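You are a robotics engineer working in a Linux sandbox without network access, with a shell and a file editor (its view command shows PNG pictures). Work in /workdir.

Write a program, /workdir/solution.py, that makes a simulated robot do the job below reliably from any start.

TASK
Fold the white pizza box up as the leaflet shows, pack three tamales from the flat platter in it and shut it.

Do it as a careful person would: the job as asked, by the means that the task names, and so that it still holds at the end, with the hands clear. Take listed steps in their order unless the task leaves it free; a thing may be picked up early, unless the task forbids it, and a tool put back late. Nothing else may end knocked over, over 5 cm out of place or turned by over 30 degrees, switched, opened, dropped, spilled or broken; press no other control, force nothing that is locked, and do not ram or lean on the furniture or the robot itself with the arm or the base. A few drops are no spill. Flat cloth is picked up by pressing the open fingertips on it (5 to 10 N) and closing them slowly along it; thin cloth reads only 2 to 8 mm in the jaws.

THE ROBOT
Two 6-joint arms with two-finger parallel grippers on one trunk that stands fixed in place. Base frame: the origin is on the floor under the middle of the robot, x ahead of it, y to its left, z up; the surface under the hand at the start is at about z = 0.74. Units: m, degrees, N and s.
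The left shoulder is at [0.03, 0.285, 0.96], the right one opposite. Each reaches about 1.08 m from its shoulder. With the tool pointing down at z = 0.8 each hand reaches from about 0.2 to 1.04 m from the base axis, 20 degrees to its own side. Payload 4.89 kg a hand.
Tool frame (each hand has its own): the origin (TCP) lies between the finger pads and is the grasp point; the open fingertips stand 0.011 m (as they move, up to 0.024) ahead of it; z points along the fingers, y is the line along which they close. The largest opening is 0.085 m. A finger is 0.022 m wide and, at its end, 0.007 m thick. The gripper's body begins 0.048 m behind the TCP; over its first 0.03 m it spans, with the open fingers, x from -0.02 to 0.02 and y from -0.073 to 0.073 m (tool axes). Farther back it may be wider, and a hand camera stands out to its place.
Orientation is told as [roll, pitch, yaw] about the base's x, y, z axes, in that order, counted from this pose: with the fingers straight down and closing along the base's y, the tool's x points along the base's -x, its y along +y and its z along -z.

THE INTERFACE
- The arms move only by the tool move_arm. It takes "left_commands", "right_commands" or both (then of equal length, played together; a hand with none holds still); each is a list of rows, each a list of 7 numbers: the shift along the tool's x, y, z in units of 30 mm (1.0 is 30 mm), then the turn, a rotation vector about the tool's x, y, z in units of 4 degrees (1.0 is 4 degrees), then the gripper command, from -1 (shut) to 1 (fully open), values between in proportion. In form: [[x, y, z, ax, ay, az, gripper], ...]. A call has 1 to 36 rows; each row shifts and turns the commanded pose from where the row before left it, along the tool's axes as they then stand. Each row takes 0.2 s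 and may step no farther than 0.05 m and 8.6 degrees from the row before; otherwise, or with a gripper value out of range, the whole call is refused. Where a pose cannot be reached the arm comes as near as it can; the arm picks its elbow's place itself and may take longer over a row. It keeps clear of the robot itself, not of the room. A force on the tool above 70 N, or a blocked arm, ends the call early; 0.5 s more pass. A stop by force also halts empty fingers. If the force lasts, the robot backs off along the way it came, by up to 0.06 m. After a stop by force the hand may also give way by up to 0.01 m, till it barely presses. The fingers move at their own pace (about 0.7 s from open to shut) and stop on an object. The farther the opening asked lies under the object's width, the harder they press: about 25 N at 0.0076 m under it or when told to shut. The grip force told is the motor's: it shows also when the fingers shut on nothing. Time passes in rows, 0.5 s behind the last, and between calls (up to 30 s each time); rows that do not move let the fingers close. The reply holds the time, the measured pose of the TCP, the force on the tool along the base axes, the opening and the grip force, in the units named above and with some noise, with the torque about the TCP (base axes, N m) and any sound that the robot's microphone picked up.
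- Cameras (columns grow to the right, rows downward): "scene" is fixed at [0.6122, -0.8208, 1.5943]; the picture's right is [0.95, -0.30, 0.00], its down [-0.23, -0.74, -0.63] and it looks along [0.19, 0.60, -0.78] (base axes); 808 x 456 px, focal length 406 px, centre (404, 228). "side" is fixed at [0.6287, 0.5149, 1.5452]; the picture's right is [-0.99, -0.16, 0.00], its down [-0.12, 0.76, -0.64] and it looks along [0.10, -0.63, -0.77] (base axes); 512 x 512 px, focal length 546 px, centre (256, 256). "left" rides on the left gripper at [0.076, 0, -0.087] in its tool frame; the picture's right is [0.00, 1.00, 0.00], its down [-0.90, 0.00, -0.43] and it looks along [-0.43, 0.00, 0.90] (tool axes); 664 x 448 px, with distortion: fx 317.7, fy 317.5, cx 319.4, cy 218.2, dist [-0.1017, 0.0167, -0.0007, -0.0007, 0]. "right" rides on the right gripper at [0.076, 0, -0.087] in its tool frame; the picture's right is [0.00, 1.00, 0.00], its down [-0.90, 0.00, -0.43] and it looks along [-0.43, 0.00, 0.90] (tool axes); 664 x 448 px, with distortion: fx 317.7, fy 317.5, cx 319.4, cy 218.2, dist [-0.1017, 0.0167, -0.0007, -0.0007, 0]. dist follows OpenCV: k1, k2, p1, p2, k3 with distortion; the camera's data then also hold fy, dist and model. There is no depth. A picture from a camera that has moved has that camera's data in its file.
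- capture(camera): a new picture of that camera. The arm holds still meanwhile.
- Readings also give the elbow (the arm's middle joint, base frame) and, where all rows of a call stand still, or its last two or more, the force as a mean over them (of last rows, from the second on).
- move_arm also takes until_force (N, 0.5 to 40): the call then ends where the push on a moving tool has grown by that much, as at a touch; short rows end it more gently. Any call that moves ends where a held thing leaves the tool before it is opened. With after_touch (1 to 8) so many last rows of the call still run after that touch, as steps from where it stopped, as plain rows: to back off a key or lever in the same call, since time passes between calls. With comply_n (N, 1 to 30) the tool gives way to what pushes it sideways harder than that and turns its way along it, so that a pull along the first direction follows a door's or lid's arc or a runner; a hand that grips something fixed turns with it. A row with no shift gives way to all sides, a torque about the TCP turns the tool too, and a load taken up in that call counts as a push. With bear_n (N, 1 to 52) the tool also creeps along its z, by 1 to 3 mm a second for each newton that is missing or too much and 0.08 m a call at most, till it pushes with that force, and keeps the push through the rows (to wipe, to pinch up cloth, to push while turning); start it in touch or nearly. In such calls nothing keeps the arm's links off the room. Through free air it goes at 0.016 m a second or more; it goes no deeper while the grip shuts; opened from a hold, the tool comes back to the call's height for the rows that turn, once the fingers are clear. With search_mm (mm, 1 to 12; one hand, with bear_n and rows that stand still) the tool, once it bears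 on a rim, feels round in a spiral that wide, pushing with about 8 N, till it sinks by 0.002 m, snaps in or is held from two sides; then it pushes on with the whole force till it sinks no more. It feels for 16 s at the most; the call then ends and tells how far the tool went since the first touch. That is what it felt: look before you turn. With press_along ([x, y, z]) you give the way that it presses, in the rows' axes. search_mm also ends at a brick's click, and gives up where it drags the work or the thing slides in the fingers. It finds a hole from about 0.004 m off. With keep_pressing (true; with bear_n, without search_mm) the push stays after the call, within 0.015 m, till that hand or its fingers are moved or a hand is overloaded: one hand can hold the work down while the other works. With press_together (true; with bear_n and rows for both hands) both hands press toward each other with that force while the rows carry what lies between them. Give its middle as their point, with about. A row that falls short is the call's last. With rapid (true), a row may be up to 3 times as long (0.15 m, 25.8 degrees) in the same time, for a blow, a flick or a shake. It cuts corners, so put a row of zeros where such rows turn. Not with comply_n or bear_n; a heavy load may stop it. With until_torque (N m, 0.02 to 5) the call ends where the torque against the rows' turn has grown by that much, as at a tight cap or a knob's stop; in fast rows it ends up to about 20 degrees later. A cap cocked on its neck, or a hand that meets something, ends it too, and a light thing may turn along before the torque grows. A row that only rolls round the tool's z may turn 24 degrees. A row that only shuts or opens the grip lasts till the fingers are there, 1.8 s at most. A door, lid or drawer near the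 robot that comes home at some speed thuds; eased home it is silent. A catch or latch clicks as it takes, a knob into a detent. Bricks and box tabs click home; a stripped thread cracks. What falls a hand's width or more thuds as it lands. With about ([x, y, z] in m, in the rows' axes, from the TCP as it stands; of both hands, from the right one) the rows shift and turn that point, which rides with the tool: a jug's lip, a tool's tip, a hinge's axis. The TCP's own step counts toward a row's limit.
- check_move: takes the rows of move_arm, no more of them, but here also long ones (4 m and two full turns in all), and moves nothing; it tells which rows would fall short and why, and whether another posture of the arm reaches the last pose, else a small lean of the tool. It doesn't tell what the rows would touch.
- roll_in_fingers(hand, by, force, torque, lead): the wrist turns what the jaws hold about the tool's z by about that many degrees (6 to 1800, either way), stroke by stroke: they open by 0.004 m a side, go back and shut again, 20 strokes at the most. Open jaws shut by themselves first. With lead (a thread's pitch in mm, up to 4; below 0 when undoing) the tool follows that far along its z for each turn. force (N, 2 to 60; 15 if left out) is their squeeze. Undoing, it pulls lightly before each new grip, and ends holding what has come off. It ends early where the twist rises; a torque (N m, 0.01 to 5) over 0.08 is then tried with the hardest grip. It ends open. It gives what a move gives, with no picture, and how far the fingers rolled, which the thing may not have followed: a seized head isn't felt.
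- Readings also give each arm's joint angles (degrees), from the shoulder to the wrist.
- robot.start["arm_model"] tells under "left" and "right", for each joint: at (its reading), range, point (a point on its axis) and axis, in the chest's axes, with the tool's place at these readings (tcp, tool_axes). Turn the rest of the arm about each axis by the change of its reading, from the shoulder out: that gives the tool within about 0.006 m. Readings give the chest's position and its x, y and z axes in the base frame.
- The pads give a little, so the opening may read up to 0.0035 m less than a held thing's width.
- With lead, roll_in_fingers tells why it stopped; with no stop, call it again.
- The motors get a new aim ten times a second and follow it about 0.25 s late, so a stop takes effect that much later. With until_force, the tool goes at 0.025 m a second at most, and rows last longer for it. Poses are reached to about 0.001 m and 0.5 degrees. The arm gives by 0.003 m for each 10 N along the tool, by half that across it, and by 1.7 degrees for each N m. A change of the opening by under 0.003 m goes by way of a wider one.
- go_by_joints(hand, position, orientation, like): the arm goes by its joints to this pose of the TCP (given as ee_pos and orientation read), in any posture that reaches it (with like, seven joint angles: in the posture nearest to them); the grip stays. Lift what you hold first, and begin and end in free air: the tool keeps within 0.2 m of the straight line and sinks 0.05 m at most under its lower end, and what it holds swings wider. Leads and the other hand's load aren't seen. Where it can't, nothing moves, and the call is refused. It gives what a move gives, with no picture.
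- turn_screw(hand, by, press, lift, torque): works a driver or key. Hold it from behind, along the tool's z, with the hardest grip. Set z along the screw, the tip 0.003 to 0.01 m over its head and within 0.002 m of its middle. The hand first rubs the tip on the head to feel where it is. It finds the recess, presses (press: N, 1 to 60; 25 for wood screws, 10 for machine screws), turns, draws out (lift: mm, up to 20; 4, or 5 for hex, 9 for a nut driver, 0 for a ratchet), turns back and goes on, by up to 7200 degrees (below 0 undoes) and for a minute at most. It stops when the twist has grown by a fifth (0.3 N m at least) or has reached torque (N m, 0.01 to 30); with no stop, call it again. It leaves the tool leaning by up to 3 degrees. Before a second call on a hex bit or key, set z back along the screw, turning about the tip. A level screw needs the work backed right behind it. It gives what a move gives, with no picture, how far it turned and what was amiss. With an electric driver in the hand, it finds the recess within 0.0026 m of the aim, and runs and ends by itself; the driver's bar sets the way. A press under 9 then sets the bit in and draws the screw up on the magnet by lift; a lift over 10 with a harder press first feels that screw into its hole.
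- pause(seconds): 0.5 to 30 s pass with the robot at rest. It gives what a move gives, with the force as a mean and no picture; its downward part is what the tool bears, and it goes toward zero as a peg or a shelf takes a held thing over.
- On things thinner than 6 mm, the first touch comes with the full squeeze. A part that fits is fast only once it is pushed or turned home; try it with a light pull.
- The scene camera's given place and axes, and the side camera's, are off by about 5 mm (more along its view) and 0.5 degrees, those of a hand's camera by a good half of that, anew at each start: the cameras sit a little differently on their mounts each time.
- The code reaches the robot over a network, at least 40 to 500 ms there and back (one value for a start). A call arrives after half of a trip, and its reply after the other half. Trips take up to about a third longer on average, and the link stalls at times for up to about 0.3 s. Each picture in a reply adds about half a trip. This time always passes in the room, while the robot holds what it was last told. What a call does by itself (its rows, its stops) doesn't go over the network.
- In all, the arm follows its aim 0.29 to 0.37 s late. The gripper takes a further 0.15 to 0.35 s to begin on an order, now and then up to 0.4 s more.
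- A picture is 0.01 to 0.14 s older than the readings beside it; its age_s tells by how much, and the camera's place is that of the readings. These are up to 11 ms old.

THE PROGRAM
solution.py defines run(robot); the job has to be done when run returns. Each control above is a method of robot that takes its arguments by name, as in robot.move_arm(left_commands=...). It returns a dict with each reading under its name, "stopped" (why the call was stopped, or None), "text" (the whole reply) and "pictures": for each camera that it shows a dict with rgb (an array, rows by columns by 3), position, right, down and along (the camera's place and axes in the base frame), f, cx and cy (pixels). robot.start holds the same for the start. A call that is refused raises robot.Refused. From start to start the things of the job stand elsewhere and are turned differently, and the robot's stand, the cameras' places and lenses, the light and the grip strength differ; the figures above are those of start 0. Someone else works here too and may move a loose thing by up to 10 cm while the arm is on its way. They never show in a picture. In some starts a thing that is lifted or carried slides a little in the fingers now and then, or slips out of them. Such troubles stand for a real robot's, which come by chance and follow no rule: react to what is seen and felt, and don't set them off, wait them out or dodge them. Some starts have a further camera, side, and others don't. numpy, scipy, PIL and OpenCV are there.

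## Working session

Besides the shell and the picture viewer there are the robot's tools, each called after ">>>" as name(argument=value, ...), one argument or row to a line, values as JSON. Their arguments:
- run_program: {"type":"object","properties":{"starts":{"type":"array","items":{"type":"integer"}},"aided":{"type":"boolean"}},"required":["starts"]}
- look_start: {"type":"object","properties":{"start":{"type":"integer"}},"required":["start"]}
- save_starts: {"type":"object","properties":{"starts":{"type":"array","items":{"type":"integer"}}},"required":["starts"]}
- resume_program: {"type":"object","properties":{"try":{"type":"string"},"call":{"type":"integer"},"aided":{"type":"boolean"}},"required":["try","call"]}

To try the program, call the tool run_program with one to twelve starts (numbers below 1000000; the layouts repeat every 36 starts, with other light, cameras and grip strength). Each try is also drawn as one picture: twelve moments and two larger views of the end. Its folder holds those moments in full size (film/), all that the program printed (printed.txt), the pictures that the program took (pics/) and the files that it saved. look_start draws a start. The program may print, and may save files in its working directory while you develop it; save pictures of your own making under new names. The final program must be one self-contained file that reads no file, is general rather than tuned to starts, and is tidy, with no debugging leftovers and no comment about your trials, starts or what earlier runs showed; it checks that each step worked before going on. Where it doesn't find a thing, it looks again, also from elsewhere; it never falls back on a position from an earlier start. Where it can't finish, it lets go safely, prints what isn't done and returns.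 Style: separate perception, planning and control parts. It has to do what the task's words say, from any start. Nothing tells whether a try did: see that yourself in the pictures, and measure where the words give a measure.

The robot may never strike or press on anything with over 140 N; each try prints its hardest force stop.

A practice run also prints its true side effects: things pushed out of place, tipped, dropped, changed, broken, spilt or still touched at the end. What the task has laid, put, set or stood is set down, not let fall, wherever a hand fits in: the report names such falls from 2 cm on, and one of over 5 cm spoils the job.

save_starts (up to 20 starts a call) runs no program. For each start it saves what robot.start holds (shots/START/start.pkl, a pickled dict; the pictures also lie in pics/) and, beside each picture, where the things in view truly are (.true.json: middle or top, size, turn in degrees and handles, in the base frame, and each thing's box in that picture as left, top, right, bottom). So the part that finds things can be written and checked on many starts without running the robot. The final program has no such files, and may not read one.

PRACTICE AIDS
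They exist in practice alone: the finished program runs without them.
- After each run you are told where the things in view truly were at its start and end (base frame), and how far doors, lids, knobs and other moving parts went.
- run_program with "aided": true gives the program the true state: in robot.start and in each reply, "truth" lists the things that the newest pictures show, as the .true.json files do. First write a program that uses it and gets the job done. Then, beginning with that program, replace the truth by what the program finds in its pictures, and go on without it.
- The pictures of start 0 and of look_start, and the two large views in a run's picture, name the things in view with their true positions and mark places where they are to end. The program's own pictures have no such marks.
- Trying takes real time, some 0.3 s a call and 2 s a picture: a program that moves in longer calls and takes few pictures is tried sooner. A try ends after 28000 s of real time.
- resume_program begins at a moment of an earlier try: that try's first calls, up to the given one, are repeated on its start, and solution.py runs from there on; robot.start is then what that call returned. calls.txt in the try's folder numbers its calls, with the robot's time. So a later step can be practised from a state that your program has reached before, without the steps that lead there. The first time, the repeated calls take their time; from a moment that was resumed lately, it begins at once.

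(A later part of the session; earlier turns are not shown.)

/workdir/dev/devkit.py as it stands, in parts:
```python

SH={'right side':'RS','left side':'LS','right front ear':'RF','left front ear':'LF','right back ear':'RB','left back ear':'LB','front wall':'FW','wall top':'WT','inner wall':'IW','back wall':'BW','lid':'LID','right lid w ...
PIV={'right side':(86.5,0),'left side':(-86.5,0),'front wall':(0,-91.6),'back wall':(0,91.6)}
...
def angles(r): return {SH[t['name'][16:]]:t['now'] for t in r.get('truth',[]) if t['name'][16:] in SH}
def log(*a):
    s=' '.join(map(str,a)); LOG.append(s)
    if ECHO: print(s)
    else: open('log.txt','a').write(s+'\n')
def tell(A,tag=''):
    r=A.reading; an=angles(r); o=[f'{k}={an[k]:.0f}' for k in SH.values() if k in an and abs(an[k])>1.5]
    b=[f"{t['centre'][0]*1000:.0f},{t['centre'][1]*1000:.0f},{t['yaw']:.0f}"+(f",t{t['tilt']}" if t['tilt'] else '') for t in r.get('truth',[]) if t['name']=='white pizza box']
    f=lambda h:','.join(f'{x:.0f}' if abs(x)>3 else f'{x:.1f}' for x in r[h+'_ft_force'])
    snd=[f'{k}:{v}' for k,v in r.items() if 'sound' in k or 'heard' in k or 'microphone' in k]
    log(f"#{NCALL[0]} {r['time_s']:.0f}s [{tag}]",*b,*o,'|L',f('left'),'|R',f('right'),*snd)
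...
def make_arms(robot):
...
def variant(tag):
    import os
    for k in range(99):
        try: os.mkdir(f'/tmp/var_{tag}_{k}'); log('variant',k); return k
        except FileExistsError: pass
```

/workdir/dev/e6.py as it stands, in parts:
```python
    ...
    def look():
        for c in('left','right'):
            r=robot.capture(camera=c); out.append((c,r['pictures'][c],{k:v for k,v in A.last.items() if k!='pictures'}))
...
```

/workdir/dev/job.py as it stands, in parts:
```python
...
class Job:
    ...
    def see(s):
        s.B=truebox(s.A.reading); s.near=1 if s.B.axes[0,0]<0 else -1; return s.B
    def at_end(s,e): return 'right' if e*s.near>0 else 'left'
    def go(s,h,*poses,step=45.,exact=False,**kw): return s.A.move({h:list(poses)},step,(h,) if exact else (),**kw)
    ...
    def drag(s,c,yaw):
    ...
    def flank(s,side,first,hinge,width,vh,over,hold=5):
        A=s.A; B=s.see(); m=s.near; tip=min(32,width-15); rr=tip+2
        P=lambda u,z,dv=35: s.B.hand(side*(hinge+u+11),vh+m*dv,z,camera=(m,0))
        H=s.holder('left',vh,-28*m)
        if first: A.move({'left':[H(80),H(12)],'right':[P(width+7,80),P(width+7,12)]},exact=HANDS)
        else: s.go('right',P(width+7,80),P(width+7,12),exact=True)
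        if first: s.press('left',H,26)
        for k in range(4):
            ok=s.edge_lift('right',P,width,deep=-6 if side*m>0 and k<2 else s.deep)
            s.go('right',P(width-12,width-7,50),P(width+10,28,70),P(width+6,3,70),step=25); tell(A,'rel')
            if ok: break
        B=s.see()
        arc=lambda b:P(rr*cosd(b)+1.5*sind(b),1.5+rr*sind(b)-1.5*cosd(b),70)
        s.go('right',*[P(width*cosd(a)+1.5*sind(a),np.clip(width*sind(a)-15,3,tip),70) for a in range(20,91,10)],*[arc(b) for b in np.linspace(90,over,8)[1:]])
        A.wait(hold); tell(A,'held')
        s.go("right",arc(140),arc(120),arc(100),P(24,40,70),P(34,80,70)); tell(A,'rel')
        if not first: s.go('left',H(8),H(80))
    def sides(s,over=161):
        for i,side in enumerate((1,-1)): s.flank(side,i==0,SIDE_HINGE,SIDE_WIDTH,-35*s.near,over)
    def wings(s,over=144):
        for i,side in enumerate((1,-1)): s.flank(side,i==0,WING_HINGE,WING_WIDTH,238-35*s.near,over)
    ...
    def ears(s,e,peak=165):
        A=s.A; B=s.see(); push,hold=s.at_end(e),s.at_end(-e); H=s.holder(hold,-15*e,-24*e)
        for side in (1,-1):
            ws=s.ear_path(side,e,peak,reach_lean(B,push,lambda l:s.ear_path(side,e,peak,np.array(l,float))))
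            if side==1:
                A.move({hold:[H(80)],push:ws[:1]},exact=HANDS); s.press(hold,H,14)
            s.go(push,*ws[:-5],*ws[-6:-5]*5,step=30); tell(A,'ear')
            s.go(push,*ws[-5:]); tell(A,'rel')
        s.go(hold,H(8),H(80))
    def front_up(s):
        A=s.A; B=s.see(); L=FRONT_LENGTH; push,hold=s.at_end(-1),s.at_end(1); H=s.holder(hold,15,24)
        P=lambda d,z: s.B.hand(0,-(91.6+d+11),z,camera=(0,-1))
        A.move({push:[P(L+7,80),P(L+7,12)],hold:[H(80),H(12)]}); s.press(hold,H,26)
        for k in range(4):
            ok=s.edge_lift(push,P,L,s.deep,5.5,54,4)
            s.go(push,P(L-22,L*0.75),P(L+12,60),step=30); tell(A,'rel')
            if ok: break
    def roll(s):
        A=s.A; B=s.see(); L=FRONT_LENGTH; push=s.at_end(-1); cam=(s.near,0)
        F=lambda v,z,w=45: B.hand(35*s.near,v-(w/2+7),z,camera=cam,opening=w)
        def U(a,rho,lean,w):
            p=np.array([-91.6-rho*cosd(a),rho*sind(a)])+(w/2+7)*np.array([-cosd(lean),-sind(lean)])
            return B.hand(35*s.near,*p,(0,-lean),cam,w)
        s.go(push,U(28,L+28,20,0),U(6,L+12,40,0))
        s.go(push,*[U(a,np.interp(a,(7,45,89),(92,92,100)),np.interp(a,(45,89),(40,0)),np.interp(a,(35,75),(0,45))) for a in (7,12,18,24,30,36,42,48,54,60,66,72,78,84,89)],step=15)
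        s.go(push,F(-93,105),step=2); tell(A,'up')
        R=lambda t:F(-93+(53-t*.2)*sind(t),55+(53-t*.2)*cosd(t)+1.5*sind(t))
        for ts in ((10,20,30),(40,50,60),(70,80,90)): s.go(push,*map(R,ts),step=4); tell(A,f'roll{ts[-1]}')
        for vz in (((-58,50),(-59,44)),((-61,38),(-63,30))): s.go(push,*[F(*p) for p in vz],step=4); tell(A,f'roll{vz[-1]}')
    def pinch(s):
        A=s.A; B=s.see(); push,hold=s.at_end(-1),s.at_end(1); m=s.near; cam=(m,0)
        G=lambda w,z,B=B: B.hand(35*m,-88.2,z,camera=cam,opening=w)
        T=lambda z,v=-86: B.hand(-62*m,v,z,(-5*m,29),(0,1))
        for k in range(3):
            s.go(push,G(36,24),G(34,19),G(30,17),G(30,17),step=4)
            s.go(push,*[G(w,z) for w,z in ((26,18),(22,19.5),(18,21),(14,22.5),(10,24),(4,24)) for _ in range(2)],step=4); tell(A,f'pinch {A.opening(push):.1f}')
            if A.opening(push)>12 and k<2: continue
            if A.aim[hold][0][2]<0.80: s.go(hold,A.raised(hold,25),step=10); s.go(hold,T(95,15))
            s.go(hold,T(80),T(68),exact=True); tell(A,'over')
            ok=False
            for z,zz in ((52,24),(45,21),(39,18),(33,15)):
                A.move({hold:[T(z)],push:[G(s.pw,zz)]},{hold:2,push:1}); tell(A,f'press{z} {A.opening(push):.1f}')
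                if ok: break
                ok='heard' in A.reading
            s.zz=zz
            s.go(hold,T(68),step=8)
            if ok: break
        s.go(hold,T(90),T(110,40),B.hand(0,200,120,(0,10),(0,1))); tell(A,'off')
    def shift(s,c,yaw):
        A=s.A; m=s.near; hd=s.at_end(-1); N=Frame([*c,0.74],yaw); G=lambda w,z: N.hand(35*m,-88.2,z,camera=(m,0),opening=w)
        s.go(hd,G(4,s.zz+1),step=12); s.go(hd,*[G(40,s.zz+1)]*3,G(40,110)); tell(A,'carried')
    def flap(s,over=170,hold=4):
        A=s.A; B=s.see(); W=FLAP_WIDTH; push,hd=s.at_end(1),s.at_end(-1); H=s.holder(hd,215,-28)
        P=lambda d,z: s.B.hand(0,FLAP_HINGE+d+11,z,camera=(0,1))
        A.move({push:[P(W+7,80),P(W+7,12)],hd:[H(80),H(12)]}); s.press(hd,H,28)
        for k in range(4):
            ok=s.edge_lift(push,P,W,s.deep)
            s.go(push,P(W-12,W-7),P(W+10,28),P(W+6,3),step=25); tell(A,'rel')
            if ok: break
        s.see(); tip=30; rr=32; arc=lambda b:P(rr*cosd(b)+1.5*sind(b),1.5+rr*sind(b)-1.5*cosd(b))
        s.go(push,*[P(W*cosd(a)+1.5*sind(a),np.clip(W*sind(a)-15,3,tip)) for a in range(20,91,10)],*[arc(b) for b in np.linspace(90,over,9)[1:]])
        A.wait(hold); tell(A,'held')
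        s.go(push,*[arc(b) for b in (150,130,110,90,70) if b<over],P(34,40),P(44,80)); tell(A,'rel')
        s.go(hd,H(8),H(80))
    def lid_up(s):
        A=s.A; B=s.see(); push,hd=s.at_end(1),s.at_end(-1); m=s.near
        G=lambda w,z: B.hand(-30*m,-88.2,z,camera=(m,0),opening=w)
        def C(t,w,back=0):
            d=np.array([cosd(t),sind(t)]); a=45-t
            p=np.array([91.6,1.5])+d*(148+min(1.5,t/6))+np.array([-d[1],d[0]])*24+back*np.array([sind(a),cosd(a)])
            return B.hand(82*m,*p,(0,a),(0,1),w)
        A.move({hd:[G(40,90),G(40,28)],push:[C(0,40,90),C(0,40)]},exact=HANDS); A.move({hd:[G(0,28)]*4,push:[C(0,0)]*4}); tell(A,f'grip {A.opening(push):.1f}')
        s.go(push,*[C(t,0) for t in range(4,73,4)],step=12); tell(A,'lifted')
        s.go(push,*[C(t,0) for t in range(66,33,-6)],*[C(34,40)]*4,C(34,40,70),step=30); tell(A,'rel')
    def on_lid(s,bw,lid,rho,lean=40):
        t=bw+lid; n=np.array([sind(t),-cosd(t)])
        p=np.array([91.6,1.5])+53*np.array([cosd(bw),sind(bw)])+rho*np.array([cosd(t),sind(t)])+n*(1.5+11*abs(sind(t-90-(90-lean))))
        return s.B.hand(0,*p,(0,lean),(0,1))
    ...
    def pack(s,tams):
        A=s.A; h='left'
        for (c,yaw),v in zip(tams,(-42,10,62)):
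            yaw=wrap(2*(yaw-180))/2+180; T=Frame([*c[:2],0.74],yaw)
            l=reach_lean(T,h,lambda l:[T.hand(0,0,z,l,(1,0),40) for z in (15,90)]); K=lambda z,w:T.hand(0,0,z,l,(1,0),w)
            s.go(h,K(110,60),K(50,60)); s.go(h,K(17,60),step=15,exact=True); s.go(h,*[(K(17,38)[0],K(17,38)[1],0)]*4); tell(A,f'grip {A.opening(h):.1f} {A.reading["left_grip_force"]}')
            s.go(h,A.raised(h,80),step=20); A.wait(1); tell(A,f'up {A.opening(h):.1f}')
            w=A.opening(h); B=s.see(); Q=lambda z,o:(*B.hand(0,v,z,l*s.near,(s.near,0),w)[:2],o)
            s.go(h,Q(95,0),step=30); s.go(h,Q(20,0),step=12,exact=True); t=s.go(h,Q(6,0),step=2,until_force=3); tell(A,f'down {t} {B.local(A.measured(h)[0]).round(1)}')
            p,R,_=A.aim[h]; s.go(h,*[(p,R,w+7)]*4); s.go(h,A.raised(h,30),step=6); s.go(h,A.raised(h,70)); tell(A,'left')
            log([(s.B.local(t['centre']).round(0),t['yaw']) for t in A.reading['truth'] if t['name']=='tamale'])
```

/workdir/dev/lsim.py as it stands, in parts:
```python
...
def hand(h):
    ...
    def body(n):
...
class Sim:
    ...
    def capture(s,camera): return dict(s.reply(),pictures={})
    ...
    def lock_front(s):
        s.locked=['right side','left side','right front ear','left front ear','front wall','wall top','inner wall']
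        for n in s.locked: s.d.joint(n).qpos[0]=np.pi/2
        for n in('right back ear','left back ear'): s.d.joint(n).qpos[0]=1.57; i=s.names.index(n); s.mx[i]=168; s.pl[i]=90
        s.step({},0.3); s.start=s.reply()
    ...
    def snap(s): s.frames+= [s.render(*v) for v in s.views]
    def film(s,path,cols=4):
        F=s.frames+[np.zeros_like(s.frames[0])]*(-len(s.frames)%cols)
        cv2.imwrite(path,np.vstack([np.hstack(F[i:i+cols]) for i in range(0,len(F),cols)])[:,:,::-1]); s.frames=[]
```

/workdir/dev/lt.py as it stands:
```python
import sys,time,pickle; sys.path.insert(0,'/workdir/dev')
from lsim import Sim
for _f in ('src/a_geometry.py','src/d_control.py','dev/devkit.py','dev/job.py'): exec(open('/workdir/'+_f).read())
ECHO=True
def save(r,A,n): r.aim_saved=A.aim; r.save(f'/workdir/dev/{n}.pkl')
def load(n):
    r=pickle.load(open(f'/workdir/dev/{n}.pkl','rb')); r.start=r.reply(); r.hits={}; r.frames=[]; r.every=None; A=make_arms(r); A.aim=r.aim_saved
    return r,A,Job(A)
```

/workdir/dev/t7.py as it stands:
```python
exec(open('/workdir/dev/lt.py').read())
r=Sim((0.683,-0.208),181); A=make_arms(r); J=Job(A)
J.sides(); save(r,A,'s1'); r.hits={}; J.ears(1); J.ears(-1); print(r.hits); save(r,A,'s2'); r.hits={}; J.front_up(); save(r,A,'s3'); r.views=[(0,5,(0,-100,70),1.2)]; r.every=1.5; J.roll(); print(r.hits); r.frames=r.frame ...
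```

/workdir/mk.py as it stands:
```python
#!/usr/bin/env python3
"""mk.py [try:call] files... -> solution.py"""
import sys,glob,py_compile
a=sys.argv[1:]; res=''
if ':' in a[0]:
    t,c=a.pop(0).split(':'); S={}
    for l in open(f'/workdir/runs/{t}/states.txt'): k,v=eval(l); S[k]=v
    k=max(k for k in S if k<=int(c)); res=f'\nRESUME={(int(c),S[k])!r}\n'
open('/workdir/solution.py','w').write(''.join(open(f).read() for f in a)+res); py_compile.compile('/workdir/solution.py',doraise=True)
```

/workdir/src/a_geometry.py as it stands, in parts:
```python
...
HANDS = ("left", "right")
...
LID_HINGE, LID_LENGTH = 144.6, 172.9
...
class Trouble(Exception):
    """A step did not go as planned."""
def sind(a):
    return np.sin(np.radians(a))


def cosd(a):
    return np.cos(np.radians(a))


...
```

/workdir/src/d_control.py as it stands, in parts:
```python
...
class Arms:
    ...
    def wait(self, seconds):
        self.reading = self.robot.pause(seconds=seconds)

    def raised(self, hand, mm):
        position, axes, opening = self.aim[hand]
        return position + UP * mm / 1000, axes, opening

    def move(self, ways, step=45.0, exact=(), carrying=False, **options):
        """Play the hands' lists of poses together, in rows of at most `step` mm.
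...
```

View /workdir/pics/all1.png

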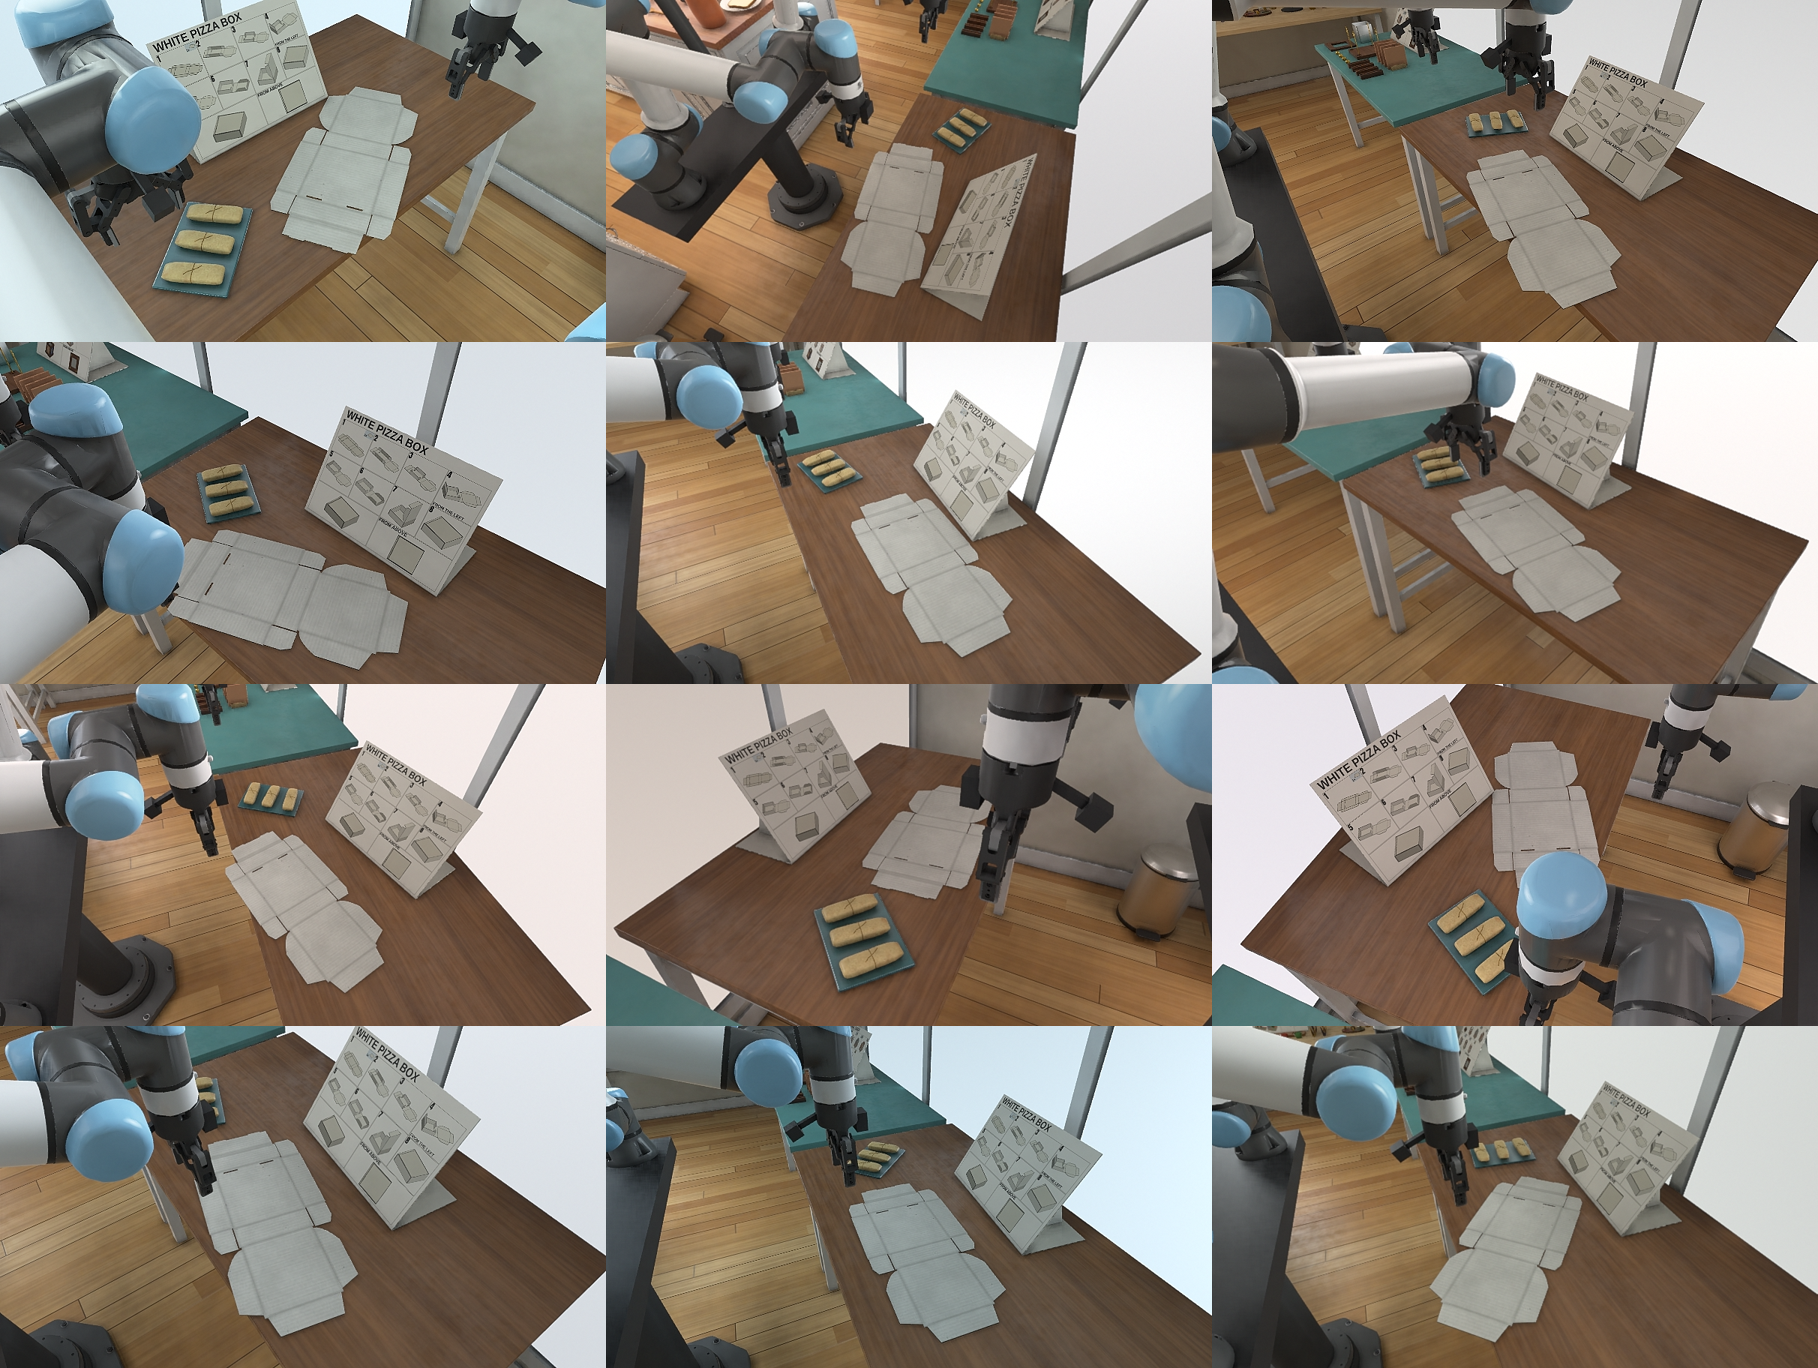

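```bash
cd /workdir; cat >> dev/job.py <<'E'
    def on_flap(s,lid,fl,r=24,lean=16,dv=0,dz=0):
        t=90+lid; f=t+fl
        c=np.array([91.6,54.5])+LID_LENGTH*np.array([cosd(t),sind(t)])+r*np.array([cosd(f),sind(f)])+1.5*np.array([sind(f),-cosd(f)])
        return s.B.hand(0,*(c+11*np.array([-cosd(lean),-sind(lean)])+(dv,dz)),(0,-lean),(0,-1))
    def shut(s,fl=104,give=4):
        A=s.A; B=s.see(); push,hd=s.at_end(1),s.at_end(-1); cam=(s.near,0)
        P=lambda v,z: B.hand(0,v,z,(0,40),(0,1))
        s.go(push,P(300,230),P(380,140),P(380,60),P(335,30))
        s.go(push,*[s.on_lid(a,0,150+a/9) for a in range(12,91,6)],step=25); tell(A,'back up')
        G=lambda w,z,v=-88.2: B.hand(-30*s.near,v,z,camera=cam,opening=w)
        s.go(push,*[s.on_lid(90,t,160) for t in (5,10)],step=15)
        s.go(hd,G(36,28),G(36,28),G(36,28),G(36,66,-92),G(36,80,-170),s.on_flap(58,50,dv=-70,dz=0))
        s.go(push,*[s.on_lid(90,t,160-t/2) for t in range(15,61,3)],step=15); tell(A,'lid60'); s.see()
        s.go(hd,s.on_flap(60,50,dv=-40,dz=30),s.on_flap(60,50,dz=20),s.on_flap(60,50),step=20,exact=True); tell(A,'over flap')
        s.go(hd,s.on_flap(62,58),step=3); tell(A,'taken')
        K=lambda dv,z=35: s.B.hand(0,93.1+11*cosd(40)+dv,z,(0,40),(0,1))
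        s.go(push,A.raised(push,25),K(40,110),K(30),K(0),step=30,exact=True); tell(A,'backstop')
        s.go(hd,*[s.on_flap(np.interp(f,(58,85,fl),(62,68,71)),f,dv=give*(f-58)/(fl-58)) for f in np.linspace(58,fl,9)[1:]],step=3); tell(A,'bent')
        s.go(hd,s.on_flap(79,fl,dv=give),step=3); tell(A,'tucked')
        s.go(push,K(30),K(30,100),s.on_lid(90,66,120),s.on_lid(90,76,120),step=30,exact=True); tell(A,'on top')
        s.go(push,s.on_lid(90,80,120),step=2); s.go(hd,s.on_flap(79,fl,dv=-15),s.on_flap(79,fl,dv=-50,dz=30),step=10); tell(A,'left off')
        s.go(push,s.on_lid(90,86,120),s.on_lid(90,92,120),step=3); tell(A,'pressed')
        s.go(push,A.raised(push,10),A.raised(push,100),step=20); A.wait(5); tell(A,'end')
E
cat > dev/t8.py <<'E'
exec(open('/workdir/dev/lt.py').read())
r,A,J=load('s5'); r.lock_front(); r.m.body('base').mass[0]+=0.27
for n in ('right lid wing','left lid wing'):
    i=r.names.index(n); r.mx[i]=165; r.pl[i]=93
J.flap(92); J.go('right',J.B.hand(0,350,150,(0,10),camera=(0,1)))
r.views=[(0,5,(0,30,90),1.0)]
J.lid_up(); r.every=3; J.shut(); print(r.hits); r.snap(); r.frames=r.frames[-16:]; r.film('pics/a.png')
E
time python3 dev/t8.py
```

```text
#6 56s [push -2 z=0.2] 700,-121,-179 RS=90 LS=90 RF=90 LF=90 RB=90 LB=90 FW=90 WT=90 IW=90 RW=91 LW=93 |L -0.1,4,26 |R 0.9,-17,5
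#7 60s [lift] 700,-119,-179 RS=90 LS=90 RF=90 LF=90 RB=90 LB=90 FW=90 WT=90 IW=90 RW=92 LW=93 FL=51 |L 0.0,9,26 |R 0.7,-15,12
#8 62s [rel] 700,-119,-179 RS=90 LS=90 RF=90 LF=90 RB=90 LB=90 FW=90 WT=90 IW=90 RW=92 LW=93 FL=21 |L 0.0,8,26 |R 0.0,0.0,0.0
#10 69s [held] 700,-119,-179 RS=90 LS=90 RF=90 LF=90 RB=90 LB=90 FW=90 WT=90 IW=90 RW=92 LW=93 FL=90 |L 0.1,7,26 |R 0.0,-4,-1.3
#11 71s [rel] 700,-119,-179 RS=90 LS=90 RF=90 LF=90 RB=90 LB=90 FW=90 WT=90 IW=90 RW=93 LW=93 FL=50 |L 0.0,7,26 |R 0.0,0.0,0.0
#15 79s [grip 2.9] 700,-120,-179 RS=90 LS=90 RF=90 LF=90 RB=90 LB=90 FW=90 WT=90 IW=90 RW=90 LW=93 FL=49 |L -0.2,0.1,-1.5 |R -0.5,-0.3,-0.1
#16 83s [lifted] 700,-119,-180,t1 RS=90 LS=90 RF=90 LF=90 RB=90 LB=90 FW=91 WT=90 IW=90 BW=66 LID=7 RW=90 LW=93 FL=48 |L -0.2,1.1,-1.0 |R 0.1,-1.5,-1.0
#17 86s [rel] 700,-120,-179 RS=90 LS=90 RF=90 LF=90 RB=90 LB=90 FW=90 WT=90 IW=90 BW=18 LID=-2 RW=90 LW=93 FL=48 |L -0.6,0.2,-1.3 |R 0.0,0.0,0.0
#19 92s [back up] 700,-119,-179 RS=90 LS=90 RF=90 LF=90 RB=90 LB=90 FW=90 WT=90 IW=90 BW=82 LID=9 RW=92 LW=93 FL=48 |L -1.0,1.1,-0.7 |R 0.4,-0.8,-0.5
#22 101s [lid60] 700,-119,-179 RS=90 LS=90 RF=90 LF=90 RB=90 LB=90 FW=90 WT=90 IW=90 BW=91 LID=58 RW=92 LW=93 FL=48 |L 0.0,0.0,0.0 |R -0.2,0.2,1.7
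#23 104s [over flap] 700,-119,-179 RS=90 LS=90 RF=90 LF=90 RB=90 LB=90 FW=90 WT=90 IW=90 BW=91 LID=58 RW=92 LW=93 FL=54 |L -0.7,0.4,0.9 |R -0.0,-0.0,0.2
#24 106s [taken] 700,-119,-179 RS=90 LS=90 RF=90 LF=90 RB=90 LB=90 FW=90 WT=90 IW=90 BW=89 LID=63 RW=93 LW=93 FL=58 |L -0.2,0.8,1.2 |R 0.0,0.0,0.0
#25 109s [backstop] 700,-119,-179 RS=90 LS=90 RF=90 LF=90 RB=90 LB=90 FW=90 WT=90 IW=90 BW=90 LID=62 RW=93 LW=93 FL=59 |L -0.1,1.3,1.3 |R -0.2,-2.0,0.2
#26 113s [bent] 700,-119,-179 RS=90 LS=90 RF=90 LF=90 RB=90 LB=90 FW=90 WT=90 IW=90 BW=87 LID=73 RW=93 LW=93 FL=101 |L 0.0,6,2.1 |R -0.1,-7,0.1
#27 115s [tucked] 700,-119,-179 RS=90 LS=90 RF=90 LF=90 RB=90 LB=90 FW=90 WT=90 IW=90 BW=87 LID=81 RW=93 LW=93 FL=102 |L 0.8,5,1.1 |R -0.1,-6,0.1
#28 119s [on top] 700,-125,-179 RS=90 LS=90 RF=90 LF=90 RB=89 LB=89 FW=90 WT=90 IW=90 BW=86 LID=82 RW=93 LW=93 FL=92 |L -0.0,1.0,0.7 |R 0.0,0.0,0.0
#30 122s [left off] 700,-125,-179 RS=90 LS=90 RF=90 LF=90 RB=89 LB=89 FW=89 WT=90 IW=90 BW=87 LID=84 RW=93 LW=93 FL=91 |L 0.0,0.0,0.0 |R 0.0,0.0,0.0
#31 125s [pressed] 700,-125,-179 RS=90 LS=90 RF=90 LF=90 RB=89 LB=89 FW=90 WT=90 IW=90 BW=88 LID=94 RW=93 LW=93 FL=84 |L 0.0,0.0,0.0 |R -0.1,0.3,1.4
#33 131s [end] 700,-125,-179 RS=90 LS=90 RF=90 LF=90 RB=89 LB=89 FW=90 WT=90 IW=90 BW=88 LID=94 RW=93 LW=93 FL=84 |L 0.0,0.0,0.0 |R 0.0,0.0,0.0
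{('right_linkb', 'lid flap0'): np.float64(0.3)}
real	0m11.977s
user	0m11.376s
sys	0m0.655s
```

```bash
cd /workdir; python3 - <<'E'
s=open('dev/job.py').read()
s=s.replace("    def at_end(s,e)","""    def look(s,tag):
        import pickle
        if ECHO: return
        out=[]
        for h in HANDS:
            r=s.A.robot.capture(camera=h); s.A.reading=r; out.append((h,r['pictures'][h],{k:v for k,v in r.items() if k!='pictures'}))
        s.nl=getattr(s,'nl',0)+1; pickle.dump(out,open(f'look_{s.nl:02d}_{tag}.pkl','wb'))
    def at_end(s,e)""")
s=s.replace("""        if first: A.move({'left':[H(80),H(12)],'right':[P(width+7,80),P(width+7,12)]},exact=HANDS)
        else: s.go('right',P(width+7,80),P(width+7,12),exact=True)
""","""        if first: A.move({'left':[H(80)],'right':[P(width+7,80)]})
        else: s.go('right',P(width+7,80))
        s.look('flank')
        if first: A.move({'left':[H(12)],'right':[P(width+7,12)]},exact=HANDS)
        else: s.go('right',P(width+7,12),exact=True)
""")
s=s.replace("""            if ok: break
        B=s.see()
        arc=""","""            if ok: break
        B=s.see(); s.look('lifted')
        arc=""")
s=s.replace("        if not first: s.go('left',H(8),H(80))\n","        if not first: s.go('left',H(8),H(80)); s.look('flanked')\n")
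s=s.replace("A.move({hold:[H(80)],push:ws[:1]},exact=HANDS);","A.move({hold:[H(80)],push:ws[:1]},exact=HANDS); s.look('ear');")
s=s.replace("""        s.go(hold,H(8),H(80))
    def front_up""","""        s.go(hold,H(8),H(80)); s.look('eared')
    def front_up""")
s=s.replace("A.move({push:[P(L+7,80),P(L+7,12)],hold:[H(80),H(12)]}); s.press","A.move({push:[P(L+7,80)],hold:[H(80)]}); s.look('front'); A.move({push:[P(L+7,12)],hold:[H(12)]}); s.press")
s=s.replace("        s.go(push,U(28,L+28,20,0),U(6,L+12,40,0))","        s.look('raised'); s.go(push,U(28,L+28,20,0),U(6,L+12,40,0))")
s=s.replace("        for k in range(3):\n            s.go(push,G(36,24)","        s.look('rolled')\n        for k in range(3):\n            s.go(push,G(36,24)")
s=s.replace("tell(A,'carried')\n    def flap","tell(A,'carried'); s.look('locked')\n    def flap")
s=s.replace("A.move({push:[P(W+7,80),P(W+7,12)],hd:[H(80),H(12)]}); s.press","A.move({push:[P(W+7,80)],hd:[H(80)]}); s.look('flap'); A.move({push:[P(W+7,12)],hd:[H(12)]}); s.press")
s=s.replace("        s.go(hd,H(8),H(80))\n","        s.go(hd,H(8),H(80)); s.look('flapped')\n")
s=s.replace("s.go(h,K(110,60),K(50,60));","s.go(h,K(110,60)); s.look('pick'); s.go(h,K(50,60));")
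s=s.replace("s.go(h,Q(95,0),step=30);","s.go(h,Q(95,0),step=30); s.look('place');")
s=s.replace("tell(A,'left')\n","tell(A,'left'); s.look('placed')\n")
s=s.replace("A.move({hd:[G(40,90),G(40,28)],push:[C(0,40,90),C(0,40)]},exact=HANDS);","A.move({hd:[G(40,90)],push:[C(0,40,90)]}); s.look('lid'); A.move({hd:[G(40,28)],push:[C(0,40)]},exact=HANDS);")
s=s.replace("        s.go(push,P(300,230),P(380,140),P(380,60),P(335,30))","        s.look('lidup'); s.go(push,P(300,230),P(380,140),P(380,60),P(335,30))")
s=s.replace("tell(A,'lid60'); s.see()","tell(A,'lid60'); s.look('lid60'); s.see()")
s=s.replace("tell(A,'tucked')","tell(A,'tucked'); s.look('tucked')")
s=s.replace("tell(A,'on top')","tell(A,'on top'); s.see()")
s=s.replace("tell(A,'left off')","tell(A,'left off'); s.look('leftoff')")
s=s.replace("s.go(push,A.raised(push,10),A.raised(push,100),step=20); A.wait(5); tell(A,'end')","s.go(push,A.raised(push,10),A.raised(push,100),step=20); A.wait(5); s.look('end'); tell(A,'end')")
open('dev/job.py','w').write(s)
E
cat > dev/e15.py <<'E'
def run(robot):
    A=make_arms(robot); J=Job(A); k=variant('e')%4; wing,flap,fl=((165,92,104),(165,92,101),(167,85,104),(165,95,108))[k]
    try:
        J.drag((0.66,-0.195),178); J.look('dragged'); J.sides(); J.ears(1); J.ears(-1); J.front_up(); J.roll(); J.pinch()
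        if angles(A.reading).get('WT',90)<80: raise Trouble('not locked')
        J.shift((0.675,-0.115),180); J.wings(wing); J.flap(flap,1)
        J.go('right',J.B.hand(0,350,150,(0,10),camera=(0,1)))
        J.pack([((0.725,0.111),137),((0.78,0.162),131),((0.835,0.214),136)])
        J.lid_up(); J.shut(fl)
        A.move({'left':[J.B.hand(0,-200,200,camera=(0,-1))],'right':[J.B.hand(0,200,200,camera=(0,1))]}); A.wait(20); J.look('final'); A.reading=A.robot.capture(camera='scene'); tell(A)
    except Trouble as e: tell(A,'TROUBLE'); log(e); J.look('trouble')
E
python3 dev/t8.py | tail -3; ./mk.py src/a_geometry.py src/d_control.py dev/devkit.py dev/job.py dev/e15.py
```

```text
#33 126s [pressed] 700,-125,-179 RS=90 LS=90 RF=90 LF=90 RB=89 LB=89 FW=90 WT=90 IW=90 BW=88 LID=94 RW=93 LW=93 FL=84 |L 0.0,0.0,0.0 |R 0.0,0.0,1.5
#35 133s [end] 700,-125,-179 RS=90 LS=90 RF=90 LF=90 RB=89 LB=89 FW=90 WT=90 IW=90 BW=88 LID=94 RW=93 LW=93 FL=84 |L 0.0,0.0,0.0 |R 0.0,0.0,0.0
{('right_linkb', 'lid flap0'): np.float64(0.3)}
```

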